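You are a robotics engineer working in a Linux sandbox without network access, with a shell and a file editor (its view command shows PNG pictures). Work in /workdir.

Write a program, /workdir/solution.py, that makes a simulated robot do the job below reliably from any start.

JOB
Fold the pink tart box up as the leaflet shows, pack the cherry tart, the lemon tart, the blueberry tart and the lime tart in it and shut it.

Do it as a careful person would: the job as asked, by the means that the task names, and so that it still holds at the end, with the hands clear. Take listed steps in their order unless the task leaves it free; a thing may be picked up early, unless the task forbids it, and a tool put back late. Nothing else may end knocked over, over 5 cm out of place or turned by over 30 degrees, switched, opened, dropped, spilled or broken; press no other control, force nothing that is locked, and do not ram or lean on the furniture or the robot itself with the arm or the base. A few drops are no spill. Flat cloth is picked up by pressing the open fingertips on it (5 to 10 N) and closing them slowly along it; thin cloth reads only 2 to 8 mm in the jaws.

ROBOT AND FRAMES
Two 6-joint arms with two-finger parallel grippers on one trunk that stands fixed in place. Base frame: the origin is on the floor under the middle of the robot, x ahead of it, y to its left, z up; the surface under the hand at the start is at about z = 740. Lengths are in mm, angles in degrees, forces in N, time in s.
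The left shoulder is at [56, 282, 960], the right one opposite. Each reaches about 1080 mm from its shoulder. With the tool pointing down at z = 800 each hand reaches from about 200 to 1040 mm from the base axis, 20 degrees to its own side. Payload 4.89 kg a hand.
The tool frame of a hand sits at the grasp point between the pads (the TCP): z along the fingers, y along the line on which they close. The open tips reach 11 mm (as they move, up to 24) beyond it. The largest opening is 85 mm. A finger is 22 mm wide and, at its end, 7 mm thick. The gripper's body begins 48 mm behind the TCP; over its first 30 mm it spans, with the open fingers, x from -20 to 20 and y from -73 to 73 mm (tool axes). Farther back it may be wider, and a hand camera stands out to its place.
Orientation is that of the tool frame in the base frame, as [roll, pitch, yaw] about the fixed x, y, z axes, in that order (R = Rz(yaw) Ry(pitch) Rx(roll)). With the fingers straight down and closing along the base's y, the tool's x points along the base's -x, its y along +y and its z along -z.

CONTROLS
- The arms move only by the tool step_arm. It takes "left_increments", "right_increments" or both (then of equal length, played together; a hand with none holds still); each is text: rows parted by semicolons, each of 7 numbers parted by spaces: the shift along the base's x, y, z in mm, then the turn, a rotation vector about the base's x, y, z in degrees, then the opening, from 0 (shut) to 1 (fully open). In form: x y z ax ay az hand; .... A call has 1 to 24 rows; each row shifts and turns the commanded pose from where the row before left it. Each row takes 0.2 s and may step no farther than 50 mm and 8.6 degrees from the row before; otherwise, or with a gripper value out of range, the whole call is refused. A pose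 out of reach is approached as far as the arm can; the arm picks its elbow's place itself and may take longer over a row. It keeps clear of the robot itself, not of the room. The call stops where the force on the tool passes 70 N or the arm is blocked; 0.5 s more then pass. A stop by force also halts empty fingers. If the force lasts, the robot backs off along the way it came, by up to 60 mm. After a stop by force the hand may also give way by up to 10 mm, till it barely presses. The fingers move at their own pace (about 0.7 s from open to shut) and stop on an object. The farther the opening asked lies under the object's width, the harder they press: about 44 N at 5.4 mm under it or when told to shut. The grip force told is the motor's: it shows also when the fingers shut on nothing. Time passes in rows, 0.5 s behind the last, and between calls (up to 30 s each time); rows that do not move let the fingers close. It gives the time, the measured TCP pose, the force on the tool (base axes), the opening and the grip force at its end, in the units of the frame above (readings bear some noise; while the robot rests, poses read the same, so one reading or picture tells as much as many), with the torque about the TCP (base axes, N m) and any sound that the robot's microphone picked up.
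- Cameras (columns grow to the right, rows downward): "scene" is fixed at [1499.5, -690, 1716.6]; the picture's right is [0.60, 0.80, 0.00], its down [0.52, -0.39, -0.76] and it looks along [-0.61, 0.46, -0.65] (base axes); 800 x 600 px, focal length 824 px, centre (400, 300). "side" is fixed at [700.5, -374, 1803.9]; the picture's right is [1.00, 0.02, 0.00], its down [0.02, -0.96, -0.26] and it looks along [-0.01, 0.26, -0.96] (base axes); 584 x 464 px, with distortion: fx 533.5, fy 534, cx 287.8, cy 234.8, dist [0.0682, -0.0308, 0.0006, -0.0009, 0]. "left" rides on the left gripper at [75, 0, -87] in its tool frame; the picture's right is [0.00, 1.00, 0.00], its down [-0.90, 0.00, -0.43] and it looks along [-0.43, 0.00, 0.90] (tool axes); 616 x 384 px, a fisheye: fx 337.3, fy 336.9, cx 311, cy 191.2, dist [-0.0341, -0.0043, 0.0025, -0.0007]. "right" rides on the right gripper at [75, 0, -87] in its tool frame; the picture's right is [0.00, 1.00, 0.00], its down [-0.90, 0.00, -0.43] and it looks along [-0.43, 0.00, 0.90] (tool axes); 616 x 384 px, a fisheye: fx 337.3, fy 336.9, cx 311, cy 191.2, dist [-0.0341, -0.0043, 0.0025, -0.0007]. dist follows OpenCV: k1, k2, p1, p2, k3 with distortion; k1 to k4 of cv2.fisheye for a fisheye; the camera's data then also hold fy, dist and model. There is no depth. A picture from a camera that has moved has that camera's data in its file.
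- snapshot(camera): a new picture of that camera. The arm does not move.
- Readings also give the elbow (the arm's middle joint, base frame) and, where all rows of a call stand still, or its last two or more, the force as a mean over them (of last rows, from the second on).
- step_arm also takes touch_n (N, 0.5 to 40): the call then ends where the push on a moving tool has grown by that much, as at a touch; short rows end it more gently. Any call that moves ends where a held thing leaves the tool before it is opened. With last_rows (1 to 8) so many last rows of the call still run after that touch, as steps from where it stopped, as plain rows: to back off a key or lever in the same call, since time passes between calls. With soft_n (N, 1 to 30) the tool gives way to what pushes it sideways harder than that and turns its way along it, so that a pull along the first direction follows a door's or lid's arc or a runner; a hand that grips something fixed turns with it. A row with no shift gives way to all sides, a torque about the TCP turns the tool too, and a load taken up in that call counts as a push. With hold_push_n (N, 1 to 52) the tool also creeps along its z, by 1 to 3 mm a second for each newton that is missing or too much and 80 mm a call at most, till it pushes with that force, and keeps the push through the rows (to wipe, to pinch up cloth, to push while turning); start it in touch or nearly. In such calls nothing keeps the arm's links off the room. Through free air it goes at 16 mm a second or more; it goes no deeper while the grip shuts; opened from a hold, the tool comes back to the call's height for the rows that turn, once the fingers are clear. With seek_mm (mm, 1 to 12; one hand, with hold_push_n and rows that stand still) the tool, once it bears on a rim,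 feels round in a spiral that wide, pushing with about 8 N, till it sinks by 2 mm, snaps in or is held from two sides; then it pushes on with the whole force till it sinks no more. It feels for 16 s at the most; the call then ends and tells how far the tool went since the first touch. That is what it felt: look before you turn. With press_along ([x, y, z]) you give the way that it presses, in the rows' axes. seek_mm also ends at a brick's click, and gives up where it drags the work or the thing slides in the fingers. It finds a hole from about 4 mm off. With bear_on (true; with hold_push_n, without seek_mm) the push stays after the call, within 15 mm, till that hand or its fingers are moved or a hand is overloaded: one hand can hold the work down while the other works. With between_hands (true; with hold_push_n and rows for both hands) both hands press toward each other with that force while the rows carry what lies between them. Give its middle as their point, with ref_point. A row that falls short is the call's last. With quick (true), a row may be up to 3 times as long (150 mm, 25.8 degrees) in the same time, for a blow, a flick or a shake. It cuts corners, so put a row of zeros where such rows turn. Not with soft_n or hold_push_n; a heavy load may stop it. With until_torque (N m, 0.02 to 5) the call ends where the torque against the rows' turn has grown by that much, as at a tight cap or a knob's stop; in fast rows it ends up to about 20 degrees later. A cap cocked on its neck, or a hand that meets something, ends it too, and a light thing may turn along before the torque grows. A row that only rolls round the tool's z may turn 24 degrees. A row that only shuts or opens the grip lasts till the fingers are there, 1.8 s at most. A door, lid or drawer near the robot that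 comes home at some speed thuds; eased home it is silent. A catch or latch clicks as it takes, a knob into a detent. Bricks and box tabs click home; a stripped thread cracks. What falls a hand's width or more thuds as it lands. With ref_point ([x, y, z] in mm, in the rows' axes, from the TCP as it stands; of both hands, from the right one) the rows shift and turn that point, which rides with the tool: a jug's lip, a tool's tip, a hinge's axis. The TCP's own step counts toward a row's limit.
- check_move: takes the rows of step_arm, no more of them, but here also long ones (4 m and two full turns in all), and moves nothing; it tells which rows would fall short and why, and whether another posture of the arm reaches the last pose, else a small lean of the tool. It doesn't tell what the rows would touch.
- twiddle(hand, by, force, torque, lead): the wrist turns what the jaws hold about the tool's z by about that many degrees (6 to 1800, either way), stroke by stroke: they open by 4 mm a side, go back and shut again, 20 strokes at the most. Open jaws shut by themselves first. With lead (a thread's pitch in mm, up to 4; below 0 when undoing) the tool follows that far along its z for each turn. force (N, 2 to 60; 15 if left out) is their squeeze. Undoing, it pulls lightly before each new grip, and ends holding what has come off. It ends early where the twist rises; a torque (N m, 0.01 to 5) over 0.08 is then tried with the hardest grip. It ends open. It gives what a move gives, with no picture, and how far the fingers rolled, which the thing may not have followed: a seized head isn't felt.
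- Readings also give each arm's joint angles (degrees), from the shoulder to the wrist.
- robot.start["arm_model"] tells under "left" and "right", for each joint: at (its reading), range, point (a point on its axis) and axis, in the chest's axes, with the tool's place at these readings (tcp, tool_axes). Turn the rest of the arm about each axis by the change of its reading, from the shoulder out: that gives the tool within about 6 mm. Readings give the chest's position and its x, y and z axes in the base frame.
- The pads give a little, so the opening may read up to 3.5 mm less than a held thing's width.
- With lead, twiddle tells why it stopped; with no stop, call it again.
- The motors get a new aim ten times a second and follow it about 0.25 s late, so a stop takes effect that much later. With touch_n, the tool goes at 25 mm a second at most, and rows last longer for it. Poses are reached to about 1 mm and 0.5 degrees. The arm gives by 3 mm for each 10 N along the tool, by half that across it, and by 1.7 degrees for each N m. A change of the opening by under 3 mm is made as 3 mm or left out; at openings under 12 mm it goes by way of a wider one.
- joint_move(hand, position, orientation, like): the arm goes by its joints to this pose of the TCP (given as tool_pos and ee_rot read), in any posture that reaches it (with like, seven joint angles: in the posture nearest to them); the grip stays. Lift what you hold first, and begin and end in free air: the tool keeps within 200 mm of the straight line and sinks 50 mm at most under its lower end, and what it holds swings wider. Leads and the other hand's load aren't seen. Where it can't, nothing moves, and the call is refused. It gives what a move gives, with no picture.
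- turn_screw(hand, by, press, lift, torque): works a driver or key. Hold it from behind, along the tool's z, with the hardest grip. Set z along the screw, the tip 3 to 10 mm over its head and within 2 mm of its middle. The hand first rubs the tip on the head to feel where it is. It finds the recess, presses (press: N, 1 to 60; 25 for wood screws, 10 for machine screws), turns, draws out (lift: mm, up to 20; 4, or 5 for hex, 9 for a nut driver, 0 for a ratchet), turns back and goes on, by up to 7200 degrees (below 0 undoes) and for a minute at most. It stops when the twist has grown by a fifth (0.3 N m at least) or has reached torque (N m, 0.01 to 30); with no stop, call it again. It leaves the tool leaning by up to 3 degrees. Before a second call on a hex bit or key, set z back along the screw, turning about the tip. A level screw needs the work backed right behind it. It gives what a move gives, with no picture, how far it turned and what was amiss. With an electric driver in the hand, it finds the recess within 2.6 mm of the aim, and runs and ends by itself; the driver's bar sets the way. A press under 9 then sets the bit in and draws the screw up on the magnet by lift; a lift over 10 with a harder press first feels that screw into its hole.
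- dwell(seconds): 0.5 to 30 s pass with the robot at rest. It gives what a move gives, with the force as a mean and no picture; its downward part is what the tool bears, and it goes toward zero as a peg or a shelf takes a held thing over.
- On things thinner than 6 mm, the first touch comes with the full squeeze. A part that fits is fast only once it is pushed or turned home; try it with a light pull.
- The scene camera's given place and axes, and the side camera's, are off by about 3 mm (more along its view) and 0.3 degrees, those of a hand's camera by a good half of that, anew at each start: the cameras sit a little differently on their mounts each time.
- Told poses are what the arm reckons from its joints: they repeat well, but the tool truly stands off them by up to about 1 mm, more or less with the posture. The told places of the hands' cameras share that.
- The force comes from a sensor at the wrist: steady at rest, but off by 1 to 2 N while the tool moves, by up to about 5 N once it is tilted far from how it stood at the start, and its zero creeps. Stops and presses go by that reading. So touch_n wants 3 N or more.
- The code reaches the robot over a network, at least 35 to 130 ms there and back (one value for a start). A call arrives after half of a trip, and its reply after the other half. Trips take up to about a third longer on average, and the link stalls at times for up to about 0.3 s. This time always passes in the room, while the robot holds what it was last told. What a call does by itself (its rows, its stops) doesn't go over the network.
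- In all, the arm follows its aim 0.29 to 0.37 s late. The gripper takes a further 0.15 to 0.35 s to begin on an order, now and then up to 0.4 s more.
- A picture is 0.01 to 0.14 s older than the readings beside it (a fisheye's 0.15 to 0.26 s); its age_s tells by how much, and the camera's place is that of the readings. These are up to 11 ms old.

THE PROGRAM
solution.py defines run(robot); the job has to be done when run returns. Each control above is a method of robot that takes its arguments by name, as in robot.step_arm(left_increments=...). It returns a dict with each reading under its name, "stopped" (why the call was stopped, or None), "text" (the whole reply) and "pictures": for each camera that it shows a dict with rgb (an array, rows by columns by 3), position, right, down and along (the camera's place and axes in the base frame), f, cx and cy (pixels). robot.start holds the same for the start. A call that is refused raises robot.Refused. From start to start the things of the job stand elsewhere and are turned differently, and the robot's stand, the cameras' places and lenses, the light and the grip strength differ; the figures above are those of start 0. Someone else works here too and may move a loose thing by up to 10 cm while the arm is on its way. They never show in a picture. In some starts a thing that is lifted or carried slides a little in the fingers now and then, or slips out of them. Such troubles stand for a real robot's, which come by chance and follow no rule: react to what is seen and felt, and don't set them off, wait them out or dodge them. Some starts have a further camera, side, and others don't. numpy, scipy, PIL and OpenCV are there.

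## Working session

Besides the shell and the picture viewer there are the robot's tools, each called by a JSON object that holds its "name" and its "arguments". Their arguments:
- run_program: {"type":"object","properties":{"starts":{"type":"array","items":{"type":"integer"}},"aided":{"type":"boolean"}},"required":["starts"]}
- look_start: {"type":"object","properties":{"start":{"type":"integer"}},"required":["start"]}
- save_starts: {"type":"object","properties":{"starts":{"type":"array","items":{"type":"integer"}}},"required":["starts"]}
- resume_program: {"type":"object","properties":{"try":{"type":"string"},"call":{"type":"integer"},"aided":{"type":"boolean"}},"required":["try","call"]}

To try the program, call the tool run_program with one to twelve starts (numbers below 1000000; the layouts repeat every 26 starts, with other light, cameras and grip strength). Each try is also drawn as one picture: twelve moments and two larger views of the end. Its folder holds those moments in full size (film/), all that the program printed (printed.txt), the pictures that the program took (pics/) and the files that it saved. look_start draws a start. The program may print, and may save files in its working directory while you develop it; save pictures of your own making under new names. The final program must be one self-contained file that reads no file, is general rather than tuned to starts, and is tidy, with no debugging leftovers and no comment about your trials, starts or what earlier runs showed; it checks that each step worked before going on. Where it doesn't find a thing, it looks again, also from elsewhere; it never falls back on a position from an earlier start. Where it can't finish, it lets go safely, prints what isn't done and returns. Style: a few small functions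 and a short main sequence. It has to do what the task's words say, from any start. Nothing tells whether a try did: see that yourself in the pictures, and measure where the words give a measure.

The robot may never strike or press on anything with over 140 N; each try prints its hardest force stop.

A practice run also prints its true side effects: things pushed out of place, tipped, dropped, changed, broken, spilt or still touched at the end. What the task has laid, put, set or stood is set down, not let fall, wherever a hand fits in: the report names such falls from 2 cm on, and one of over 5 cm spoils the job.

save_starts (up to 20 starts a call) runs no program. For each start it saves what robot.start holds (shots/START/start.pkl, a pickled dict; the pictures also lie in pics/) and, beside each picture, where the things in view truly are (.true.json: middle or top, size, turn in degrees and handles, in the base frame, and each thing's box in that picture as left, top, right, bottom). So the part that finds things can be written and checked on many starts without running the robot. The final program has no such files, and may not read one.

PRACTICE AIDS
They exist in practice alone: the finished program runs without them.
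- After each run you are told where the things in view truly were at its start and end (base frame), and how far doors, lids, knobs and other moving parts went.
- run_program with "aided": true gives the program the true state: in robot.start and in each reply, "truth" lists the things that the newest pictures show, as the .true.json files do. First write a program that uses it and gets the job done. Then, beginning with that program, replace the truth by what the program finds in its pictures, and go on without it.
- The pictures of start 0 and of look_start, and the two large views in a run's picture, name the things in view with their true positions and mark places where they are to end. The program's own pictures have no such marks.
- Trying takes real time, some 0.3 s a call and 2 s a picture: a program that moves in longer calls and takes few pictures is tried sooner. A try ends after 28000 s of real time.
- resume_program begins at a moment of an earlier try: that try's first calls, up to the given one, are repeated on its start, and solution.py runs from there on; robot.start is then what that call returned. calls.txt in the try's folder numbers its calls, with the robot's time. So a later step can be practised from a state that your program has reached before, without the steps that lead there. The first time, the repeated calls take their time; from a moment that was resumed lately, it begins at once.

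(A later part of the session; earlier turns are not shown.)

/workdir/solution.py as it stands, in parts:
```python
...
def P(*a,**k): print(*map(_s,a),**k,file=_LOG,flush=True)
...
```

```bash
cd /workdir && cat src/d_plan.py src/e_rig.py src/f_find.py
```

```text
# ---------------------------------------------------------------- planning

MIDDLE = vec(75, 0, 0)  # of the flat blank
CRAMPED_AIMS = np.array([
    (beside(LEFT, 0, 151, 0), beside(RIGHT, 0, -151, 0)),
    (beside(LEFT, 110, 115, 26, 5), beside(RIGHT, 0, -40, 0, 10)),
    (beside(LEFT, -110, 115, 26, 5), beside(RIGHT, 0, -40, 0, 10)),
    (beside(LEFT, 215, 142, 0), beside(RIGHT, -125, -110, 26, 5)),
    (beside(LEFT, 215, 54, 0), beside(RIGHT, 215, -142, 0)),
    (beside(LEFT, 68, 0, 0, 19, 13), aim(-150, -50, LOW)),
    (beside(LEFT, 68, 0, 0, 19, 13), aim(-214, 0, 30)),
    (beside(LEFT, 68, 0, 0, 19, 13), beside(RIGHT, -183, 0, 8, 0, -30)),
    (beside(LEFT, 68, 0, 0, 19, 13), beside(RIGHT, -75, 0, 71)),
    (beside(LEFT, 60, -125, 40, 25, 15), beside(RIGHT, -68, 0, 61, 0, -8)),
    (beside(LEFT, 60, -125, LOW, 25, 15), aim(-214, 0, 0)),
    (beside(LEFT, 190, 20, 0, 10), aim(363, -10, 0, 180)),
    (aim(-100, 0, 35, 0, (-30, 10)), aim(343, 0, 20)),
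    (aim(-100, 0, 60, 0, (-8, 0)), beside(RIGHT, 48, 0, 68, 10))])


def outside(pose, points, low, high):
    """How far the points lie outside a rectangle in a thing's frame."""
    local = to_local(pose, points)[..., :2]
    return norm(local - local.clip(low, high))


def best(choices, margins, enough, cost, what):
    """The choice with the widest margins; among those that have enough, the cheapest."""
    margin = np.min(margins, 0)
    index = np.where(margin < 0, -np.inf, np.minimum(margin, enough) - cost).argmax()
    if margin[index] < 0:
        raise Failed(f"no room {what}")
    return choices[index]


def plan_work_pose(table, leaflet):
    """Where both arms get at all of the blank."""
    offsets = grid(range(150, 440, 15), range(90, 280, 15), range(-20, 31, 4))
    poses = to_world(table, offsets) + table * vec(0, 0, 1)
    borne = to_local(table, to_world(poses[:, None], [(-130, -90, 0), (-130, 90, 0), (280, -70, 0)]))
    poses = poses[borne[..., :2].min((1, 2)) > 0]
    margins = []
    for left, right in CRAMPED_AIMS:
        left, right = placed(poses, left), placed(poses, right)
        margins += [arm_room(LEFT, left, leaflet), arm_room(RIGHT, right, leaflet), arms_apart(left, right)]
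    return best(poses, margins, 40, -np.minimum(margins, 80).mean(0), "to fold the box")


def slide(start, goal, count=12):
    """The blank's poses as it slides from start to goal, turning about its middle."""
    goal = vec(*goal[:2], start[2] + wrap(goal[2] - start[2]))
    middles = np.linspace(*(to_world(p, MIDDLE) + p * vec(0, 0, 1) for p in (start, goal)), count)
    return to_world(middles, -MIDDLE) + middles * vec(0, 0, 1)


def plan_hauls(table, box, work):
    """The blank's stops on its way to the work pose. A half turn is made at the table's edge."""
    if abs(wrap(box[2] - work[2])) < 80:
        return [work]
    pivot = to_world(table, [to_local(table, work)[0] + MIDDLE[0], 90, table[2]])
    stops = [pivot + vec(0, 0, turn) for turn in (170, 85)]
    return [to_world(stop, vec(0, 0, stop[2]) - MIDDLE) for stop in stops] + [work]


def plan_hold(rig, side, pose):
    """A holding hand's pose, leant as far as it takes to clear the leaflet and the other arm."""
    leans = grid(*[[0]] * 3, range(-30, 16, 5), range(-25, 26, 5), [0], [0])
    aims = placed(rig.frame, pose + leans)
    margins = [arm_room(side, aims + aim(0, 0, z), rig.leaflet) for z in (-10, 30)]
    for v in (58, 151):
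        other = placed(rig.frame, [beside(-side, pose[0], -side * v, 20)])
        margins.append(arms_apart(*(aims, other)[::side]) + 10)
    return best(pose + leans, margins, 20, abs(leans).sum(1) / 4, "to hold the box")


def off_the_way(sweep, spots):
    """The room that tarts at these spots leave to the blank on its way, and to the hands at its end."""
    return np.minimum(outside(sweep[:, None], spots, (-180, -125), (330, 125)).min(0) - 44,
                      outside(sweep[-1], spots, (-225, -165), (375, 165)) - 29)


def tart_aims(spots, yaws, tilts):
    """Open jaws round tarts. The hand tilts toward its camera, so both pads stay level."""
    x, y, z = np.transpose(spots)
    z = z + 2 + 9 * sin(abs(tilts))
    return np.stack(np.broadcast_arrays(x, y, z, -tilts * cos(yaws), -tilts * sin(yaws), yaws, 72), -1)


def plan_grip(side, tart, leaflet, obstacles):
    """The yaw (against the arm's bearing) and the least tilt with which a hand gets at a tart."""
    grips = grid(range(-180, 181, 5), (0, 15, 25, 35, -45, -52, -58))
    aims = tart_aims(tart, grips[:, 0] + bearing(tart - shoulder(side)), grips[:, 1])
    margins = [arm_room(side, aims, leaflet, obstacles) - 6, room_to_rise(side, aims) - 6]
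    return best(grips, margins, 25, abs(grips) @ (0.01, 0.4), "to grip the tart")


def gripping(side, spots, grip):
    return tart_aims(spots, grip[0] + bearing(spots - shoulder(side)), grip[1])


def plan_spot(rig, name, grip, sweep):
    """Where the right hand sets a tart down: out of the way, or failing that, where it can take it anew.
    A hand that lies almost flat only draws the tart in a little."""
    flat = grip[1] < 0
    spots = to_world(rig.table, grid(range(50, 950, 10), range(50, 560, 10), [0]))
    spots = spots[distance(RIGHT, spots) < (FAR - 50 if flat else NEAR - 20)]
    aims, in_the_way = gripping(RIGHT, spots, grip), off_the_way(sweep, spots) < 12
    spots[in_the_way, 2] = CARD
    margins = [norm(spots - tart) - 70 for tart in rig.other_tarts(name)] + [
        outside(rig.leaflet, spots, *LEAFLET_BASE) - 50, room_to_rise(RIGHT, aims) - 12,
        arm_room(RIGHT, aims, rig.leaflet, rig.obstacles(name)) - 6,
        arm_room(RIGHT, gripping(RIGHT, spots, (0, 35 * flat)), rig.leaflet) - 6]
    cost = norm(spots - rig.tarts[name]) if flat else norm(spots - to_world(sweep[-1], [-100, 200, 0])) + 2500 * in_the_way
    return best(spots, margins, 15, cost / 25, "to put the tart aside")


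def on_board(up, opening=0, lift=0):
    """Jaws astride the leaflet's board, in the leaflet's frame."""
    return aim(*BOARD_UP * up + vec(0, 0, lift), 0, (0, 30), opening)


def plan_handover(rig, name):
    """Where the right arm can take a tart over from the left, and where the leaflet is out of the left's way."""
    tart, obstacles = rig.tarts[name], rig.obstacles(name)
    spots = tart + grid(range(-200, 1, 10), range(-200, 41, 10), [0])
    margins = [arm_room(RIGHT, gripping(RIGHT, spots, (-170, -52)), rig.leaflet, obstacles) - 10,
               outside(rig.leaflet, spots, *LEAFLET_BASE) - 35, norm(spots[:, None] - obstacles).min(1) - 45]
    spot = best(spots, margins, 20, abs(spots - tart) @ (0.02, 0.1, 0), "to hand the tart over")
    stands = poses_around(to_world(rig.leaflet, [0, -180, rig.leaflet[2]]), 160, 180, 25, 20)
    centres, radii, _ = arm_shape(LEFT, gripping(LEFT, np.array([tart, spot]), (165, -52)))
    margins = [(board_gap(stands[:, None, None], centres) - radii).min((1, 2)) - 8,
               outside(stands[:, None], np.vstack([rig.obstacles(), spot + TART_RINGS[4]]), *LEAFLET_BASE).min(1) - 5,
               arm_shape(LEFT, placed(stands, on_board(BOARD_LENGTH + 40)))[2][0],
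               to_local(rig.table, stands)[:, 1] - 30]
    return spot, best(stands, margins, 25, norm(stands - rig.leaflet) / 50, "to move the leaflet")


def plan_route(rig, side, name, start, goal):
    """Aims that carry a tart by way of one corner: over the table, round the leaflet, and as low as may be."""
    (start, goal), obstacles = unwound(side, [start, goal]), rig.obstacles(name)
    corners = (start + goal) / 2 + grid(*[range(-300, 301, 50)] * 2, *[[0]] * 5)
    corners = corners[(outside(rig.table, corners[:, :3], (30, 30), (900, 600)) == 0)
                      & (arms_apart(*(corners, parked(-side)[None])[::side]) > 30)]
    routes = np.concatenate([np.linspace(a, b, 15, axis=1) for a, b in ((start, corners), (corners, goal))], 1)
    near = norm(routes[..., None, :2] - obstacles[:, :2]) < 45 + 0.5 * obstacles[:, 2].clip(0, 50)
    routes[..., 2] += (near * obstacles[:, 2]).max(2, initial=8) + 9
    margins = [arm_room(side, routes, rig.leaflet, obstacles)[:, 2:-2].min(1),
               board_gap(rig.leaflet, routes[..., :3]).min(1) - TART_RADIUS]
    cost = (norm(np.diff(routes[..., :3], axis=1)) * routes[:, 1:, 2]).sum(1) / 2000
    return best(routes, margins, 15, cost, "to carry the tart")


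# ---------------------------------------------------------------- the robot

class Rig:
    """The robot, and what it knows of the things on the table."""

    def __init__(self, robot):
        self.robot, self.reading = robot, robot.start
        self.aims = {side: parked(side) for side in HAND}
        self.holder, self.holding_force, self.presses = None, 0, 0  # the hand that bears on the box
        self.camera_shift = np.zeros(3)  # of the right hand's camera, in the tool's axes
        self.table = self.leaflet = self.box = self.work_pose = self.stops = None
        self.tarts, self.packed, self.folds, self.clicks = dict.fromkeys(FILLINGS), [], {}, 0
        for side in HAND:
            self.take_measured_aim(side)

    @property
    def frame(self):
        """The box's frame, turned about while the lid points at the robot."""
        return self.box + vec(0, 0, 180) * (abs(wrap(self.box[2] - self.table[2])) > 110)

    def other_tarts(self, name):
        return [tart for other, tart in self.tarts.items() if other != name] + self.packed

    def obstacles(self, name=None):
        """Points on the raised card and on all tarts but the named one."""
        card = to_world(self.box, box_edges(self.folds)[:, 0])
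        return np.concatenate([card[card[:, 2] > 10]] + [tart + TART_RINGS[4, ::2] for tart in self.other_tarts(name)])

    def read(self, side, what):
        return np.array(self.reading[f"{HAND[side]}_{what}"], float)

    def turn(self, side):
        return Rotation.from_euler("xyz", self.read(side, "ee_rot"), degrees=True)

    def tip(self, side):
        return self.read(side, "tool_pos") + self.turn(side).apply(FINGERTIP) - vec(0, 0, TABLE_Z)

    def force(self, side):
        """The force on a hand, in the box's axes."""
        return to_local(self.frame * vec(0, 0, 1), self.read(side, "contact_force"))

    def take_measured_aim(self, side):
        top = self.turn(side).apply([0, 0, -1])
        lean = np.degrees(top[:2] / np.sinc(np.arccos(min(top[2], 1)) / np.pi))
        pose = aim(*self.tip(side), 0, lean, self.aims[side][6])
        pose[5] = -(orientation(pose).inv() * self.turn(side)).as_rotvec(degrees=True)[2]
        self.aims[side] = unwound(side, [pose])[0]

    def move(self, side, aims, step=35, **options):
        """Take one hand through aims in the world's frame. Tells whether a touch ended the move."""
        path = [self.aims[side]]
        for goal in unwound(side, aims):
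            change = goal - path[-1]
            count = int(np.ceil(max(1, norm(change[:3]) / step, norm(change[3:6]) / 7)))
            path += [np.append(pose[:6], goal[6]) for pose in np.linspace(path[-1], goal, count + 1)[1:]]
        path = np.array(path)
        turns = orientation(path)
        rows = np.c_[np.diff(path[:, :3] - turns.apply(FINGERTIP), axis=0),
                     (turns[1:] * turns[:-1].inv()).as_rotvec(degrees=True), path[1:, 6] / 85]
        for first in range(0, len(rows), 24):
            hands = {side: rows[first:first + 24]}
            if not options and self.holder != -side:  # without rows the other hand would give up its push
                hands[-side] = 0 * hands[side] + aim(0, 0, 0, opening=self.aims[-side][6] / 85)
            self.reading = self.robot.step_arm(**options, **{
                f"{HAND[hand]}_increments": ";".join(" ".join(f"{value:.4f}" for value in row) for row in batch)
                for hand, batch in hands.items()})
            self.aims[side] = path[first + len(hands[side])]
            self.clicks += str(self.reading.get("heard")).count("click")
            why = self.reading["stopped"] or ""
            if why or "out of reach" in self.reading["text"]:
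                for hand in hands:
                    self.take_measured_aim(hand)
                jolt = re.search(rf"row (\d+) \({HAND[-side]} hand", why)
                if jolt and self.holder == -side and self.presses < 4:  # the holding hand has let off
                    P('!! jolt', why)
                    self.take_measured_aim(-side)
                    self.press()
                    return self.move(side, path[first + int(jolt[1]):], step, **options)
                if why and "touch_n" in options:
                    return True
                raise (Slipped if "left the tool" in why else Failed)(why or f"the {HAND[side]} arm is out of reach")
        return False

    def press(self):
        """The holding hand bears down where it stands, and keeps on doing so."""
        self.presses += 1
        self.move(self.holder, [self.aims[self.holder] - aim(*to_world(self.frame * vec(0, 0, 1), [creep, 0, 0]))
                                for creep in (0, 0, 0, 1, 2, 3, 3, 3, 3)],
                  hold_push_n=self.holding_force, bear_on=True, press_along=[0, 0, -1])

    def work(self, side, aims, step=35, **options):
        """The same, for aims in the box's frame."""
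        return self.move(side, placed(self.frame, aims), step, **options)

    def set_jaws(self, side, opening):
        self.move(side, [np.append(self.aims[side][:6], opening)] * 3)

    def rise(self, side, height=LOW):
        """Lift a hand. A press leaves its aim deeper than it was told, so the aim is then read anew."""
        pose = self.aims[side]
        if self.holder == side:
            self.holder = None
            self.move(side, [pose + aim(0, 0, z) for z in [6, 12, 20] + [height + 16 - pose[2]] * 4])
            self.take_measured_aim(side)
        elif pose[2] < height - 10:
            self.move(side, [above(side, pose, pose[2] + 20), above(side, pose, height)])

    def travel(self, side, goal, height=LOW):
        """Go up, across and down to an aim in the world's frame."""
        self.rise(side, height)
        ends = lambda z: unwound(side, [above(side, pose, z) for pose in (self.aims[side], goal)])
        height = max(height, self.aims[side][2], goal[2])
        if self.leaflet is not None and arm_room(side, np.linspace(*ends(height), 15), self.leaflet).min() < 10:
            height = max(height, HIGH)
        up, across = ends(height)
        self.move(side, [up, across, across, above(side, goal, min(height, goal[2] + 15)), goal], 40)

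    def approach(self, side, goal, height=LOW):
        """The same, for an aim in the box's frame."""
        self.travel(side, placed(self.frame, goal), height)

    def park(self, *sides):
        for side in sides:
            if norm(self.aims[side] - parked(side)) > 10:
                self.travel(side, parked(side))

    def wait(self, seconds=0.5):
        self.reading = self.robot.dwell(seconds=seconds)

    def look(self, *cameras):
        self.wait()
        for side in set(HAND) - {self.holder}:  # the aims drift a little from call to call
            self.take_measured_aim(side)
        pictures = {camera: dict(self.robot.snapshot(camera=camera)["pictures"][camera]) for camera in cameras}
        if "right" in pictures:
            pictures["right"]["position"] = self.turn(RIGHT).apply(self.camera_shift) + pictures["right"]["position"]
        return [View(picture) for picture in pictures.values()]


# ---------------------------------------------------------------- finding things

STRAY = 135  # how far a tart may be from where it was last seen
VIEWPOINTS = [[(150, 150, 0), (400, 100, 45)], [(600, 200, 0), (150, 100, 70)], [(650, 50, 60), (300, 250, -30)]]


def look_round(rig):
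    """Yields ever more pictures of the table, taken from one place after another."""
    views = []
    rig.park(LEFT)
    for places in VIEWPOINTS:
        for u, v, yaw in places:
            rig.travel(RIGHT, above(RIGHT, placed(rig.table, aim(u, v, 0, yaw, opening=85)), HIGH))
            views += rig.look("right")
        yield views
        views += rig.look("scene")


def update_tarts(rig, views, spots, lost=()):
    """Note where the tarts are seen, telling them apart by their last places and their fillings. Gives their names."""
    for tart in rig.packed:
        spots = spots[norm(spots - tart) > 45]
    names, seen = list(rig.tarts), {}
    moved = lambda name, place: STRAY if name in lost else min(norm(place - rig.tarts[name]), STRAY)
    found = [(place, kinds) for place, kinds in tarts_in(views, spots)
             if max(kinds.values()) > CLEAR or any(moved(name, place) < 15 for name in names)]
    costs = [[moved(name, place) / STRAY - kinds[name] for place, kinds in found] for name in names]
    for row, column in zip(*linear_sum_assignment(costs)):
        name, (place, _) = names[row], found[column]
        if name in lost or moved(name, place) < STRAY:
            seen[name] = place
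    rig.tarts.update(seen)
    return set(seen)


def tarts_round(rig, side, place):
    return update_tarts(rig, rig.look(HAND[side]), place + grid(*[range(-STRAY, STRAY, 5)] * 2, [0]))


def find_tarts(rig, rounds, names):
    spots = to_world(rig.table, grid(range(20, 1000, 6), range(20, 620, 6), [0]))
    spots = spots[(np.minimum(distance(LEFT, spots), distance(RIGHT, spots)) < FAR + 60)
                  & (outside(rig.leaflet, spots, (-BOARD_HALF, 0), (BOARD_HALF, 500)) > 10)]
    for views in rounds:
        if update_tarts(rig, views, spots, names) >= set(names):
            return
    raise Failed("not all tarts were found")


def survey(rig):
    """Find the table, the blank, the leaflet and the tarts, and choose where to fold."""
    for side in HAND:
        rig.travel(side, aim(430, 420 * side, HIGH + 20, opening=85))
    first = rig.look("scene", "left", "right")
    rig.table, _ = fit(first, "bright", TABLE_EDGES, poses_around(vec(300, -200, 0), 260, 400, 64, 24), 24)
    rounds = look_round(rig)
    for views in rounds:
        rig.table, table = fit(first + views, "bright", TABLE_EDGES, poses_around(rig.table, 200, 200, 24, 24), 24)
        middle, left = (to_world(rig.table, [440, v, rig.table[2]]) for v in (230, 400))
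        rig.box, box = fit(first + views, "pink", box_edges({})[::2], poses_around(middle, 260, 230, 180, 32), 32)
        rig.leaflet, leaflet = fit(first[1:] + views, "pink", LEAFLET_EDGES, poses_around(left, 320, 130, 24, 16), 16)
        if table > 0.15 and box > 0.08 and leaflet > 0.04:
            find_tarts(rig, itertools.chain([views], rounds), list(rig.tarts))
            rig.work_pose = plan_work_pose(rig.table, rig.leaflet)
            rig.stops = plan_hauls(rig.table, rig.box, rig.work_pose)
            return
    raise Failed("the table, the blank or the leaflet was not found")


def fit_leaflet(rig, views, span=128):
    """The leaflet's pose, or None if it isn't seen."""
    pose, score = fit(views, "pink", LEAFLET_EDGES, poses_around(rig.leaflet, 160, span, 32, 16), 16)
    return pose if score > 0.045 else None


def locate_leaflet(rig):
    rig.park(LEFT)
    rig.travel(RIGHT, parked(RIGHT) + aim(0, 0, 0, 60, (-10, -20)))
    pose = fit_leaflet(rig, rig.look("scene", "right"), 400)
    P('leaflet', pose, TR.get('box leaflet', {}).get('centre'), TR.get('box leaflet', {}).get('yaw'))
    if pose is None:
        raise Failed("the leaflet was not found")
    rig.leaflet = pose


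def overview(rig, side=RIGHT):
    """The right hand's picture of the box from above one of its sides."""
    rig.rise(RIGHT)
    rig.park(LEFT)
    rig.travel(RIGHT, above(RIGHT, placed(rig.frame, beside(side, 75, 50 * side, 0, opening=85)), 190))
    return rig.look("right")


def fit_box(rig, views):
    pose, score = fit(views, "pink", box_edges(rig.folds), poses_around(rig.box, 120, 120, 24, 12), 12)
    if score < 0.04:
        raise Failed("the box was not found")
    return pose


def locate_box(rig):
    views = overview(rig)
    rig.box = fit_box(rig, views)
    return views


def check_unmoved(rig, side):
    seen = fit_box(rig, rig.look(HAND[side]))
    P('hold', 'seen', to_local(rig.box, seen)[:2].round(1), (seen - rig.box)[2].round(1))
    if norm(seen - rig.box) > 14:
        raise Failed("the box has moved")


def true_up(rig):
    """The camera's error turns with the hand, so two pictures of the box half a turn apart tell it."""
    first, second = (fit_box(rig, overview(rig, side)) for side in (LEFT, RIGHT))
    if norm(first - second) > 20:
        raise Failed("the box has moved")
    rig.camera_shift += rig.turn(RIGHT).inv().apply((first - second) * vec(0.5, 0.5, 0))
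    rig.box = (first + second) / 2


def confirm(rig, folds, side=RIGHT):
    """Take note of new folds, if the card is no longer seen where it was."""
    views, before = overview(rig, side), rig.folds
    rig.folds = {**before, **folds}
    rig.box = fit_box(rig, views)
    for name in folds:
        old, new = box_edges({**rig.folds, name: 0}), box_edges(rig.folds)
        was, now = (contrast(views, "pink", edges[norm(new - old)[:, 0] > 15], rig.box[None], 3)[0] for edges in (old, new))
        P('confirm', name, '%.2f %.2f' % (was, now), 'err', (to_local(rig.box, tbox())[:2].round(1), wrap(tbox()[2] - rig.box[2]).round(1)) if 'box' in TR else '')
        if was > now + 0.12:
            rig.folds = before
            raise Failed(f"the {name} is not folded")


def check_shut(rig):
    """Seen from over its right side, a shut box shows no card beyond its walls."""
    rim = outline(strip(FRONT_U - 1.5, SIDE_V, BACK_U + 1.5, SIDE_V), WALL + CARD, 21)
    rim[:len(rim) // 4, :, 2] = 0
    views = overview(rig)
    rig.box, _ = fit(views, "pink", rim, poses_around(rig.box, 120, 120, 24, 12), 12)
    beyond = views[0].sample("pink", to_world(rig.box, rim[:, 0] + 6 * (rim[:, 1] - rim[:, 0])).reshape(4, -1, 3))
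    P('shut', beyond.mean(1), to_local(rig.box, tbox())[:2] if 'box' in TR else '')
    if beyond.mean(1).max() > 0:
        raise Failed("the lid stands out beyond the walls")
```

```bash
cd /workdir && cat src/g_tarts.py src/h_fold.py src/i_main.py
```

```text
# ---------------------------------------------------------------- the tarts

def hover_over(rig, side, name):
    """Bring open jaws just over a tart, following it if it has been moved. Gives the grip for it."""
    heights = [LOW]
    while len(heights) < 9:
        rig.park(-side)
        tart, height = rig.tarts[name], heights[-1]
        grip = plan_grip(side, tart, rig.leaflet, rig.obstacles(name))
        goal = gripping(side, tart, grip)
        rig.travel(side, above(side, goal, goal[2] + height), 190 if height >= LOW else 0)
        seen = tarts_round(rig, side, tart)
        P('hover', name, grip, height, {n: (rig.tarts[n] - ttart(n))[:2].round(1) for n in seen if n + ' tart' in TR}, rig.tarts[name] - tart)
        if name not in seen:
            if height > LOW:
                find_tarts(rig, look_round(rig), [name])
            heights.append(190 if height == LOW else LOW)
        elif norm(rig.tarts[name] - tart) > (15 if height >= LOW else 6):
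            heights.append(LOW)
        elif OVER_TART in heights[-2:]:
            return grip
        else:
            heights.append(OVER_TART)
    raise Failed(f"the {name} tart was not found")


def squeeze(rig, side):
    """Close the jaws on a tart in gentle steps till it rests in them. As it gives, the robot may take it for lost and stop."""
    steady = 0
    for _ in range(14):
        try:
            rig.set_jaws(side, np.clip(rig.aims[side][6] - 4.25, TART_GRIP, 58))
            steady = steady + 1 if rig.aims[side][6] == TART_GRIP and 0.4 < rig.read(side, "finger_force") < 4 else 0
        except Slipped:
            steady = 0
            rig.wait(2)
        if steady == 3:
            P('squeeze', _, rig.read(side, "gripper_width"), rig.read(side, "finger_force"))
            return
    raise Failed("there is no tart in the jaws")


def carry(rig, side, name, grip, goal):
    """Pick a tart up and set it down with the hand at the goal."""
    start = gripping(side, rig.tarts[name], grip)
    route = plan_route(rig, side, name, start, goal)
    route = np.array([start, *route, route[-1], goal + aim(0, 0, 10), goal, goal])
    route[:, 6] = TART_GRIP
    rig.move(side, [above(side, start, start[2] + OVER_TART)])
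    if rig.move(side, [start], 6, touch_n=3) and rig.tip(side)[2] > start[2] + 4:
        raise Failed(f"a finger came down on something at the {name} tart")
    passed = 1
    while passed < len(route):
        squeeze(rig, side)
        try:
            rig.move(side, route[passed:], 22)
        except Slipped:
            pass
        except Failed:
            rig.move(side, route[norm(route[:, :3] - rig.tip(side)).argmin()::-1], 22)
            raise
        passed = len(route) - norm(route[::-1, :3] - rig.tip(side)).argmin()
        rig.tarts[name] = rig.tip(side) * vec(1, 1, 0)
        P('carried', passed, len(route), rig.tip(side), rig.read(side, "gripper_width"), rig.read(side, "finger_force"))
    rig.set_jaws(side, goal[6])
    rig.rise(side)


def move_leaflet(rig, goal):
    """Take the leaflet by its top edge, lift it over the tarts and stand it at the goal."""
    at = lambda pose, up, opening, lift=0: placed(pose, on_board(up, opening, lift))
    locate_leaflet(rig)
    if apart(rig.leaflet, goal) > 25:
        rig.travel(LEFT, at(rig.leaflet, BOARD_LENGTH + 40, 70))
        rig.move(LEFT, [at(rig.leaflet, BOARD_LENGTH - 35, opening) for opening in (70, 70, 50, 35, 20, 10, *[0] * 6)], 20)
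        rig.move(LEFT, [at(pose, BOARD_LENGTH - 35, 0, lift) for pose, lift in
                        [(rig.leaflet, 36)] * 3 + [(goal, 36)] * 2 + [(goal, CARD)] * 2], 15)
        rig.move(LEFT, [at(goal, BOARD_LENGTH + up, 70) for up in [-35] * 5 + [40]], 20)
        rig.leaflet = goal
        locate_leaflet(rig)
        if apart(rig.leaflet, goal) > 25:
            raise Failed("the leaflet is not where it should be")
    rig.leaflet = goal


def draw_in(rig, name, spot):
    grip = hover_over(rig, LEFT, name)
    carry(rig, LEFT, name, grip, gripping(LEFT, spot, grip))


def hand_over(rig, name):
    """The left hand brings a tart into the right's reach. The leaflet makes way for it, and is put back."""
    spot, stand = plan_handover(rig, name)
    gap = outside(rig.leaflet, to_world(rig.box, box_edges({})[:, 0]), *LEAFLET_BASE).min()
    home = to_world(rig.leaflet, [0, max(20 - gap, 0), rig.leaflet[2]])  # beside the blank, never on it
    if attempt(rig, move_leaflet, stand):
        attempt(rig, draw_in, name, spot)
    attempt(rig, move_leaflet, home)


def put_aside(rig, name, sweep):
    try:
        plan_grip(RIGHT, rig.tarts[name], rig.leaflet, rig.obstacles(name))
    except Failed:
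        hand_over(rig, name)
    grip = hover_over(rig, RIGHT, name)
    carry(rig, RIGHT, name, grip, gripping(RIGHT, plan_spot(rig, name, grip, sweep), grip))
    if name not in tarts_round(rig, RIGHT, rig.tarts[name]):
        find_tarts(rig, look_round(rig), [name])


def stage_tarts(rig):
    """Move the tarts out of the way of the blank and the hands. Once the blank is in place, fetch the far ones."""
    stops = [rig.box] + rig.stops
    sweep = np.concatenate([[rig.box]] + [slide(*leg) for leg in zip(stops, stops[1:])])
    for name in sorted(3 * list(rig.tarts), key=lambda n: distance(RIGHT, rig.tarts[n])):
        if off_the_way(sweep, rig.tarts[name]) < 0 or not rig.stops and distance(RIGHT, rig.tarts[name]) > NEAR:
            put_aside(rig, name, sweep)


# ---------------------------------------------------------------- folding

FINGER = 11  # half a finger's width


def bear_on(rig, side, pose, force=45):
    rig.approach(side, pose)
    rig.holder, rig.holding_force, rig.presses = side, force, 0
    rig.press()


def spread(side, u, v=40):
    """Wide open fingertips just over the card."""
    return beside(side, u, v * side, -1, 10, opening=85)


def ready_box(rig):
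    """Find the box. If it or the leaflet has been moved, bring it to where both hands get at it."""
    seen = fit_leaflet(rig, locate_box(rig))
    if seen is not None and apart(seen, rig.leaflet) > 40:
        locate_leaflet(rig)
        rig.work_pose = plan_work_pose(rig.table, rig.leaflet)
    if rig.stops:
        stage_tarts(rig)
    elif apart(rig.box, rig.work_pose) > 25:
        rig.stops = [rig.work_pose]
        attempt(rig, haul)
        rig.stops = []


def hold(rig, side, pose):
    """Hold the box down with one hand, while the other stands by."""
    ready_box(rig)
    pose = plan_hold(rig, side, pose)
    standby = above(-side, placed(rig.frame, beside(-side, pose[0], -140 * side, 0)), LOW + 40)
    for hand in (RIGHT, LEFT):
        if hand == side:
            bear_on(rig, hand, pose)
        else:
            rig.travel(hand, standby)
    check_unmoved(rig, -side)
    rig.move(-side, [standby - aim(0, 0, 40)])


def feel_edge(rig, side, at, length):
    """Set shut fingers on the table by a panel's free edge, and correct the box's place if that edge is felt.
    at(r, z) is the aim with the fingers' side r from the crease. Gives the height at which they catch the edge."""
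    out, seen = (at(1, 0) - at(0, 0))[:3], rig.box
    rig.approach(side, at(length + 10, 7), 0)
    idle = rig.force(side)
    overhang = -to_local(rig.table, placed(rig.frame, at(length - FINGER, 0))[:3])[:2].min()
    floor = rig.tip(side)[2] + 0.2 if rig.work(side, [at(length + 10, -8)], 1.5, touch_n=3) else -2 * (overhang > 8)
    rig.take_measured_aim(side)
    if floor > 2.3:
        raise Failed("the fingers came down on the card")
    for _ in range(3):
        rig.work(side, [at(length + gap, floor + 0.3) for gap in (10, 3)] + [at(length - 4, floor)] * 3, 4)
        gap = (to_local(rig.frame, rig.tip(side)) - at(length - 0.5, 0)[:3]) @ out
        rig.box = to_world(rig.frame, gap * out + vec(0, 0, rig.box[2]))
        P('edge', round(gap, 1), 'floor', round(floor, 1), 'over', round(overhang))
        if (rig.force(side) - idle) @ out > 3:
            return floor
    rig.box = seen
    return floor


def pry(rig, side, at, length, floor, bite, angle):
    """Slide along the table against a panel's edge, and draw that up by friction."""
    radius, angles = length - bite, [*np.linspace(0, angle, 2 + angle // 5), angle, angle]
    rig.work(side, [at(r, floor - 1) for r in (length + 5, length + 4, length, radius, radius)]
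             + [at(radius * cos(a), floor + radius * sin(a)) for a in angles], 8)


def crease(rig, side, name, angle, yaw):
    """Bend a flat panel to an angle. It springs back to about half of that."""
    _, hinge, out, corners = PANELS[name]
    length = ((corners - vec(*hinge)) @ out).max()
    at = lambda r, z: aim(*hinge + vec(*out) * (r + FINGER), z, yaw)
    floor = feel_edge(rig, side, at, length)
    z = max(floor, -0.5) + CARD / 2
    for bite in (7.5, 9, 10.5):
        pry(rig, side, at, length, floor, bite, 42)
        held = rig.force(side)
        rig.work(side, [at(length + gap, z + up) for gap, up in ((9, 26), (9, 7), (9, 0), (5, 0), (2, 0))], 8)
        idle = rig.force(side)
        if (held - idle)[:2] @ out > 5:
            break
        P('!! pry slipped', name, bite)
    rig.work(side, [at((length - 1) * cos(a) + 1.5 * sin(a), z + (length - 1) * (sin(a) - sin(14)))
                    for a in np.linspace(14, 90, 12)])
    if (rig.force(side) - idle)[:2] @ out < 1:
        raise Failed(f"the fingers slid off the {name}")
    r = 0.77 * length
    over = [at(r * cos(a) + 1.5 * sin(a), z + r * sin(a) - 1.5 * cos(a)) for a in np.arange(angle, 90, -11)]
    rig.work(side, over[::-1] + over[:1] * 2)
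    rig.work(side, [pose + aim(0, 0, 1.5) for pose in over[::2]] + [at(30, r), at(38, 60), at(38, LOW)], 12)


def fold_side(rig, side):
    name = f"{HAND[side if rig.frame[2] == rig.box[2] else -side]} side"
    if name not in rig.folds:
        hold(rig, -side, spread(-side, 0))
        crease(rig, side, f"{HAND[side]} side", 152, -90 * side)
        confirm(rig, {name: 74})


def haul(rig):
    """Take the blank by its raised side and slide it to where it is folded."""
    wall = LEFT if "left side" in rig.folds else RIGHT
    locate_box(rig)
    stage_tarts(rig)
    while rig.stops:
        paths = placed(slide(rig.box, rig.stops[0]), [[aim(0, wall * SIDE_V, 22, yaw)] for yaw in (0, 180)])
        path = best(paths, [arm_room(RIGHT, paths, rig.leaflet).min(1)], 100, 0, "to slide the blank")
        rig.travel(RIGHT, path[0] + aim(*to_world(rig.box * vec(0, 0, 1), [0, 6 * wall, 0]), opening=45))
        rig.set_jaws(RIGHT, 0)
        rig.wait()
        if rig.read(RIGHT, "gripper_width") < 1:
            raise Failed("the side wall is not in the jaws")
        rig.move(RIGHT, path, 12)
        rig.set_jaws(RIGHT, 45)
        rig.box = rig.stops[0]
        locate_box(rig)
        if apart(rig.box, rig.stops[0]) > 15:
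            raise Failed("the blank has slid astray")
        rig.stops.pop(0)


def bend_ear(rig, side, end, first, last, wall):
    """Sweep the front (end -1) or back ear of a side wall inward, from one angle to another."""
    up, inward, lengthwise = vec(0, side * cos(wall), sin(wall)), vec(0, -side * sin(wall), cos(wall)), vec(end, 0, 0)

    def at(angle, height=26):
        along, behind = cos(angle) * lengthwise + sin(angle) * inward, sin(angle) * lengthwise - cos(angle) * inward
        finger = CARD / 2 + FINGER * abs(cos(angle)) + 7 * abs(sin(angle))
        return beside(side, *vec(end * EAR_U, side * SIDE_V, CARD / 2) + height * up + 38 * along + finger * behind, 5)

    rig.approach(side, at(first))
    rig.work(side, [at(a) for a in np.linspace(first, last, 18)])
    rig.work(side, [at(a) for a in np.linspace(last, 60, 6)] + [at(60, LOW)])


def stand_up(rig, side):
    """Lever a side wall upright by pressing on its back ear. Its front ear then springs against the front wall."""
    at = lambda v, z: aim(95, v * side, z, -158, (8, 7 - 7 * side))
    rig.approach(LEFT, at(62, 68))
    rig.work(LEFT, [at(61, 59), at(53, 54)] + [at(45, 47.5)] * 4, 3)
    rig.work(LEFT, [at(52, 66)], 4)
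    rig.rise(LEFT)


def fold_ears(rig, side):
    hold(rig, -side, spread(-side, 0))
    for end in (1, -1):
        bend_ear(rig, side, end, -35, 158, 85)
    rig.approach(side, beside(side, 0, 125 * side, 40))  # the ears have drawn the wall outward
    rig.work(side, [beside(side, 0, v * side, 40) for v in (92, 92, 92, 92, 110)], 8)
    confirm(rig, {f"{HAND[side]} {end} ear": 76 for end in ("front", "back")}, -side)


def raise_front(rig):
    """Pry the inner wall's edge up, get under it and push the front wall upright."""
    length = 55.5
    at = lambda r, z: aim(FRONT_U - WALL - r - FINGER, 0, z)
    rig.approach(RIGHT, aim(-150, -50, 30))
    floor = feel_edge(rig, RIGHT, at, length)
    for bite, angle in ((5, 10), (3.5, 78)):
        pry(rig, RIGHT, at, length, floor, bite, angle)
        rig.work(RIGHT, [at(length * cos(a) + 6, floor + length * sin(a)) for a in np.linspace(angle, 0, 4)[:-1]]
                 + [at(length + 7, floor + z) for z in (3, 0.3)], 8)
    idle = rig.force(RIGHT)
    way = lambda angle: vec(-cos(angle), 0, sin(angle))
    under = lambda point, lean: beside(RIGHT, *point + 5.5 * way(-lean), 0, -lean)
    card = lambda wall, bend, r: vec(FRONT_U, 0, CARD / 2) + WALL * way(wall) + r * way(wall + bend) + 2 * way(wall + bend - 90)
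    rig.work(RIGHT, [at(length + 10, 8), under(vec(-200, 0, 20), 0), under(vec(-178, 0, 10), 30)], 12)
    rig.work(RIGHT, [under(card(0, bend, 55) - 27 * way(60), 30) for bend in (40, 50, 60)], 6)
    rig.work(RIGHT, [under(card(wall, 60, 28), 30 - wall / 3) for wall in np.linspace(10, 91, 9)], 8)
    rig.work(RIGHT, [beside(RIGHT, -72, 0, 61, 0, -8)] * 3, 4)
    if (rig.force(RIGHT) - idle)[2] < 2.5:
        raise Failed("the front wall is not under the fingers")


def roll_front(rig):
    """Roll the inner wall over the ears and down to the floor."""
    roll = [(-69, 57, 0), (-66, 52, 0), (-64, 47, 0), (-63, 42, 0), (-62, 36, 3), (-62, 31, 6), (-63, 27, 9),
            (-63, 22, 12), (-61, 15, 15), (-59, 8, 18)]
    for part in (roll[:4], roll[4:]):
        rig.work(RIGHT, [beside(RIGHT, u, 0, z, lean / 2, lean) for u, z, lean in part for _ in range(2)], 4)
        if rig.force(RIGHT)[2] > 28:
            raise Failed("an ear props the inner wall up")


def push_foot(rig):
    """Push the inner wall's foot toward the slots, again and again till it goes no farther. Gives the fingers' place."""
    at, foot = lambda u: beside(RIGHT, u, 0, 9, 9, 18), -58
    for limit in (33, 35, 38, 41):
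        rig.work(RIGHT, [at(foot + 1)] * 3, 4)
        for u in foot - np.arange(10, 40, 3):
            rig.work(RIGHT, [at(u)] * 2, 4)
            if rig.force(RIGHT)[0] > limit:
                break
        last, foot = foot, to_local(rig.box, rig.tip(RIGHT))[0]
        if last - 3 < foot < -62 or foot < -95:
            break
    return foot


def lock_front(rig):
    """Bring the inner wall's tabs to their slots and press them home, till both have clicked."""
    rig.clicks = 0
    for _ in range(3):
        foot = push_foot(rig)
        rig.work(RIGHT, [beside(RIGHT, foot + 16, 0, 18, 6, 12), beside(RIGHT, foot + 13, 0, 75, 10),
                         beside(RIGHT, foot - 14, 0, 70)], 15)
        rig.work(RIGHT, [beside(RIGHT, foot - 14, 0, 40)] * 3, 3)
        rig.rise(RIGHT)
        if rig.clicks >= 2:
            return
        rig.approach(RIGHT, beside(RIGHT, -52, 0, 20, 9, 12))
    raise Failed("the tabs did not click")


def fold_front(rig):
    backing = beside(LEFT, 66, -3, 12, 19, 13)
    hold(rig, LEFT, backing)
    raise_front(rig)
    for side in (LEFT, RIGHT):
        stand_up(rig, side)
    bear_on(rig, LEFT, backing, 50)
    roll_front(rig)
    lock_front(rig)
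    rig.folds.update({f"{hand} {part}": 90 for hand in HAND.values() for part in ("side", "front ear")})
    rig.folds.update({"front": 90, "inner wall": 180})


def fold_wing(rig, side):
    """Crease a wing, and the back ear once more, hard enough that both stay square."""
    hold(rig, -side, spread(-side, 210))
    crease(rig, side, f"{HAND[side]} wing", 188, -90 * side)
    bend_ear(rig, side, 1, 50, 176, 89)
    rig.folds[f"{HAND[side]} back ear"] = 90
    confirm(rig, {f"{HAND[side]} wing": 92})


def fold_flap(rig):
    """Crease the flap only lightly: its spring holds the lid shut."""
    hold(rig, LEFT, spread(LEFT, 190, 25))
    crease(rig, RIGHT, "flap", 97, 180)
    rig.approach(RIGHT, beside(RIGHT, 250, -140, LOW))
    confirm(rig, {"flap": 50})


def on_lid(back, lid, along, off, v=0):
    """The point that lies along the lid from its crease and off its inner face, for these two angles."""
    slope = back + lid
    return vec(BACK_U + WALL * cos(back) + along * cos(slope) - off * sin(slope), v,
               CARD / 2 + WALL * sin(back) + along * sin(slope) + off * cos(slope))


def raise_back(rig):
    """Crease the back wall by lifting the lid by a wing."""
    at = lambda angle, off=16, opening=0: aim(*on_lid(angle, 0, 85, off, -76), 0, (25 - angle, 0), opening)
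    hold(rig, LEFT, beside(LEFT, -20, 25, 12, 10))
    rig.approach(RIGHT, at(0, opening=30))
    rig.work(RIGHT, [at(0)] * 6 + [at(a) for a in range(5, 91, 5)])
    rig.work(RIGHT, [at(a) for a in range(90, 49, -8)] + [at(50, opening=30)] * 5 + [at(50, 80, 30)])
    confirm(rig, {"back": 28})


def lies_at(rig, u, v):
    """Whether a tart is seen at about this place in the box."""
    (view,), near = locate_box(rig), vec(1.1 * u, 1.1 * v, CARD) + grid(*[range(-12, 13, 2)] * 2, [0])
    P('packed', likeness(view, to_world(rig.box, near)).max())
    return likeness(view, to_world(rig.box, near)).max() > FAINT - 0.15


def pack(rig, name, u, v):
    if not lies_at(rig, u, v):
        ready_box(rig)
        grip = hover_over(rig, RIGHT, name)
        place = to_world(rig.box, [u, v, CARD])
        goals = tart_aims(place, rig.box[2] + bearing(vec(u, v)) + vec(0, 180), grip[1]) - aim(0, 0, 0, opening=10)
        carry(rig, RIGHT, name, grip, goals[abs(wrap(goals[:, 5] - swing(RIGHT, goals))).argmin()])
        if not lies_at(rig, u, v):
            raise Failed(f"the {name} tart is not in its place")
    del rig.tarts[name]
    rig.packed.append(to_world(rig.box, [u, v, 0]))


def shut(rig):
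    """Sweep the lid over with the right hand, while the left backs the box and then tucks the flap in."""
    behind = lambda angle, gap=0: aim(*on_lid(angle, 0, LID, 0) + vec(FINGER + 1.5 + gap, 0, -26))
    before = lambda u, z, lean: aim(u - FINGER * cos(lean), 0, z, 0, (-lean, max(lean - 20, 0)))
    standby = aim(-110, 110, LOW)

    def on_top(angle, along, up=0):
        k = np.clip((angle - 35) / 30, 0, 1)
        return aim(*on_lid(90, angle, along, -CARD / 2) + vec(8 - 5 * k, 0, up - 2 * k), 90 * k, (0, -10 * k))

    if "lid" not in rig.folds:
        ready_box(rig)
    rig.approach(RIGHT, behind(12, 35), 190)
    rig.work(RIGHT, [behind(12, 10)])
    rig.approach(LEFT, standby)
    if "lid" not in rig.folds:
        check_unmoved(rig, LEFT)
    rig.folds.update(back=90, lid=90, flap=90)
    rig.work(LEFT, [before(-100, 80, 30), before(-100, 35, 30), before(-95, 35, 30), before(-91, 35, 30)], 20)
    rig.work(RIGHT, [behind(a) for a in range(14, 90, 5)])
    rig.work(RIGHT, [on_top(a, np.interp(a, (30, 45, 65), (136, 100, 45))) for a in range(4, 70, 5)])
    rig.work(LEFT, [before(-125, 40, 30), before(-125, 60, 8)])
    rig.work(LEFT, [before(-73, 60, 8)] * 3, 4)
    rig.work(RIGHT, [on_top(76, 45)] * 3, 2)
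    rig.work(LEFT, [before(-73, 57, 25)] * 2, 2)
    rig.work(RIGHT, [on_top(88, 45)] * 3, 2)
    rig.work(LEFT, [before(-110, 64, 25), standby], 20)
    rig.work(RIGHT, [on_top(88, 45, 25), on_top(88, 140, 20)])
    rig.work(RIGHT, [on_top(90, 140, -10)], 3, touch_n=5)
    check_shut(rig)


# ---------------------------------------------------------------- the job

PLACES = {"cherry": (-31, -33), "lemon": (35, -33), "blueberry": (35, 33), "lime": (-31, 33)}
STEPS = [(survey,), (stage_tarts,), (fold_side, RIGHT), (haul,), (true_up,), (stage_tarts,),
         (fold_side, RIGHT), (fold_side, LEFT), (fold_ears, LEFT), (fold_ears, RIGHT), (fold_front,),
         (fold_wing, RIGHT), (fold_wing, LEFT), (fold_flap,), (raise_back,),
         *[(pack, name, *place) for name, place in PLACES.items()], (shut,)]


def let_go(rig, side):
    opening = rig.aims[side][6]
    if side != rig.holder and rig.read(side, "gripper_width") > 1 and opening < 60:
        rig.set_jaws(side, max(opening + 14, 40))
    rig.rise(side)


def attempt(rig, step, *arguments):
    """Do a step, beginning it anew when it fails. Tells whether it is done."""
    for _ in range(4):
        try:
            step(rig, *arguments)
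            return True
        except (Failed, rig.robot.Refused) as why:
            print(f"{step.__name__}: {why}")
            for retreat, side in ((let_go, -(rig.holder or RIGHT)), (let_go, rig.holder or RIGHT), (Rig.park, LEFT)):
                with contextlib.suppress(Failed, rig.robot.Refused):
                    retreat(rig, side)
    return False


def run(robot):
    rig, steps = Rig(robot), list(STEPS)
    while steps and attempt(rig, *steps[0]):
        steps.pop(0)
    attempt(rig, Rig.park, LEFT, RIGHT)
    if steps:
        print("Not done:", ", ".join(step.__name__ for step, *_ in steps))
```

```bash
cd /workdir && cat B harness.py; ls runs | tail -30; cat V; cat ed.py
```

```text
#!/bin/bash
cd /workdir; cat src/*.py harness.py $1 > solution.py; python3 -m py_compile solution.py

# ======== dev harness
import pickle as _pk, sys as _sys, traceback as _tb
_LOG=open('log.txt','w'); TR={}; FRESH=set(); PICS=[]; _seen=set(); VERB=[1]; HF=[]
def _s(x):
    if isinstance(x,dict): return ' '.join(k[:3]+':'+_s(v) for k,v in x.items())
    if isinstance(x,(tuple,list)) or isinstance(x,np.ndarray) and x.ndim: return '('+' '.join(map(_s,x))+')'
    return '%.4g'%round(float(x),2) if isinstance(x,(float,np.floating,np.ndarray)) else str(x)
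def P(*a,**k): print(*map(_s,a),**k,file=_LOG,flush=True)
_f=lambda v,k=0:' '.join('%.*f'%(k,x) for x in v)
_ab=lambda n:''.join(x[0] for x in n.split())
def tbox(): b=TR['box']; return vec(*b['centre'][:2],b['yaw']+90)
def ttart(n): return vec(*TR[n+' tart']['centre'][:2],0)
class Spy:
    n=0; rig=None
    def __init__(s,robot): s.r=robot; s.start=robot.start; s.Refused=robot.Refused; s.upd(s.start)
    def upd(s,r):
        FRESH.clear()
        for t in r.get('truth',[]):
            n=t['name'].replace('pink tart box','').strip() or 'box'; TR[n]=t; FRESH.add(n)
    def __getattr__(s,name):
        def call(**k):
            r=getattr(s.r,name)(**k); Spy.n+=1; s.upd(r)
            st=[f for f in _tb.extract_stack()[:-1] if f.name not in('move','work','<listcomp>','<lambda>')]
            if name=='snapshot': PICS.append((Spy.n,k['camera'],st[-2].name,r['pictures'][k['camera']],dict(TR)))
            if name=='step_arm':
                rig=_sys._getframe(1).f_locals['self']; rig.reading=r; side=_sys._getframe(1).f_locals['side']; Spy.rig=rig
                if rig.holder==-side: HF.append(round(norm(rig.force(-side))))
                ex=[l[:160] for l in r['text'].split('\n') if not l.startswith(('t:','left_','right_','chest','left joints','right joints','stops so','hardest')) and ('as was asked' not in l) and 'touch_n' not in k]
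                if r.get('heard'): ex.append(r['heard'])
                if ex and st[-1].name!='set_jaws' or VERB[0] and st[-1].name not in('rise','travel','set_jaws','carry'):
                    fr=rig.box if rig.box is not None and _sys._getframe(2).f_code.co_name=='work' else WORLD
                    o=[Spy.n,st[-1].name,f"{HAND[side][0]}[{_f(to_local(fr,rig.tip(side)),1)}] w{rig.read(side,'gripper_width'):.0f}/{rig.read(side,'finger_force'):.1f} F[{_f(to_local(fr*vec(0,0,1),rig.read(side,'contact_force')))}]"]
                    if rig.holder==-side: o+=['H[%s|%s]'%(_f(rig.force(-side)),_f(to_local(fr,rig.tip(-side)),1))]
                    if 'box' in TR and fr is not WORLD:
                        o+=['|',_f([*to_local(fr,tbox())[:2],wrap(tbox()[2]-fr[2])]),'t%d'%TR['box']['tilt'] if TR['box']['tilt']>2 else '']
                        for n,t in sorted(TR.items()):
                            if 'now' in t and n in FRESH and abs(t['now']-_last.get(n,0))>2.5: o.append(f"{_ab(n)}={t['now']:.0f}"); _last[n]=t['now']
                    P(*o,*ex)
            return r
        return call
_last={}; STATE={}; RESUME=None; UNTIL=None; QUIET=()
_attempt=attempt; _print=print
def print(*a,**k):
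    _print(*a,**k)
    if not k: P('!!',Spy.n,*a)
def attempt(rig,step,*a):
    global RESUME
    if _sys._getframe(1).f_code.co_name!='run': return _attempt(rig,step,*a)
    if RESUME: Spy.n,k0,st=_pk.loads(RESUME); rig.__dict__.update(st); RESUME=None; attempt.k0=k0
    k=attempt.k=getattr(attempt,'k',-1)+1
    if k<getattr(attempt,'k0',0): return True
    STATE[k]=_pk.dumps((Spy.n,k,{x:y for x,y in rig.__dict__.items() if x not in('robot','reading')}),2); n0=Spy.n
    if UNTIL is not None and k>=UNTIL: return True
    VERB[0]=step.__name__ in QUIET.split() if isinstance(QUIET,str) else step.__name__ not in QUIET
    ok=_attempt(rig,step,*a)
    if Spy.n>n0: P('==',k,step.__name__,*a[:1],'from',n0,'t=%d'%rig.reading['t'],'H%d-%d'%(min(HF),max(HF)) if HF else '',*[f"{_ab(n)}={t['now']:.0f}" for n,t in sorted(TR.items()) if 'now' in t and abs(t['now']-_rest.get(n,0))>1.5])
    HF.clear(); _rest.update({n:t['now'] for n,t in TR.items() if 'now' in t})
    return ok
_rest={}
def run(robot,_main=run):
    try: (globals().get('dev') or _main)(Spy(robot))
    except Exception: P(_tb.format_exc()[-900:])
    finally: _pk.dump(PICS,open('pics.pkl','wb')); _pk.dump(STATE,open('state.pkl','wb')); P('calls',Spy.n)
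071_start48
072_start27
072_start29
072_start51
072_start57
072_start64
072_start92
073_start27
074_start27
075_start27
076_start27
077_start33
077_start34
077_start36
077_start37
077_start42
077_start43
077_start44
077_start45
077_start50
077_start58
077_start61
077_start73
078_start50
079_start43
080_start34
080_start52
080_start59
080_start67
081_start50
#!/usr/bin/env python3
"""./V run idx... : sheet of the program's pictures"""
import sys,glob,pickle,cv2,numpy as np
d=sorted(glob.glob('/workdir/runs/%s*'%sys.argv[1]))[-1]; P=pickle.load(open(d+'/pics.pkl','rb'))
ims=[cv2.resize((P[int(i)] if int(i)<=0 else min(P,key=lambda p:abs(p[0]-int(i))))[3]['rgb'][...,::-1],(616,384)) for i in sys.argv[2:]]
ims+=[0*ims[0]]*(len(ims)%2*(len(ims)>1))
cv2.imwrite('/workdir/v.png',np.vstack([np.hstack(ims[i:i+2]) for i in range(0,len(ims),2)]))
def sub(f,a,b):
    import glob
    f=glob.glob('/workdir/src/%s*.py'%f)[0]; s=open(f).read(); assert a in s,(f,a); open(f,'w').write(s.replace(a,b))
def func(f,name,new):
    """replace a top-level function"""
    import glob,re
    f=glob.glob('/workdir/src/%s*.py'%f)[0]; s=open(f).read(); i=s.index('def %s('%name); m=re.search(r'\n\n\n\S|\n*\Z',s[i:])
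    open(f,'w').write(s[:i]+new.strip('\n')+s[i+m.start():])
```

```bash
cd /workdir && cat > F <<'E'
#!/bin/bash
# final build: src without debug lines
cd /workdir; cat src/*.py | grep -v "^ *P('" > solution.py; python3 -m py_compile solution.py && grep -n "\bP(\|\bTR\b\|tbox\|ttart" solution.py; wc -l solution.py
E
chmod +x F; ./F; python3 -m pyflakes solution.py 2>&1 | head; Q="'all'" ./R - 0; wc -l solution.py
```

```text
1277 solution.py
python3.13: No module named pyflakes
1353 solution.py
```

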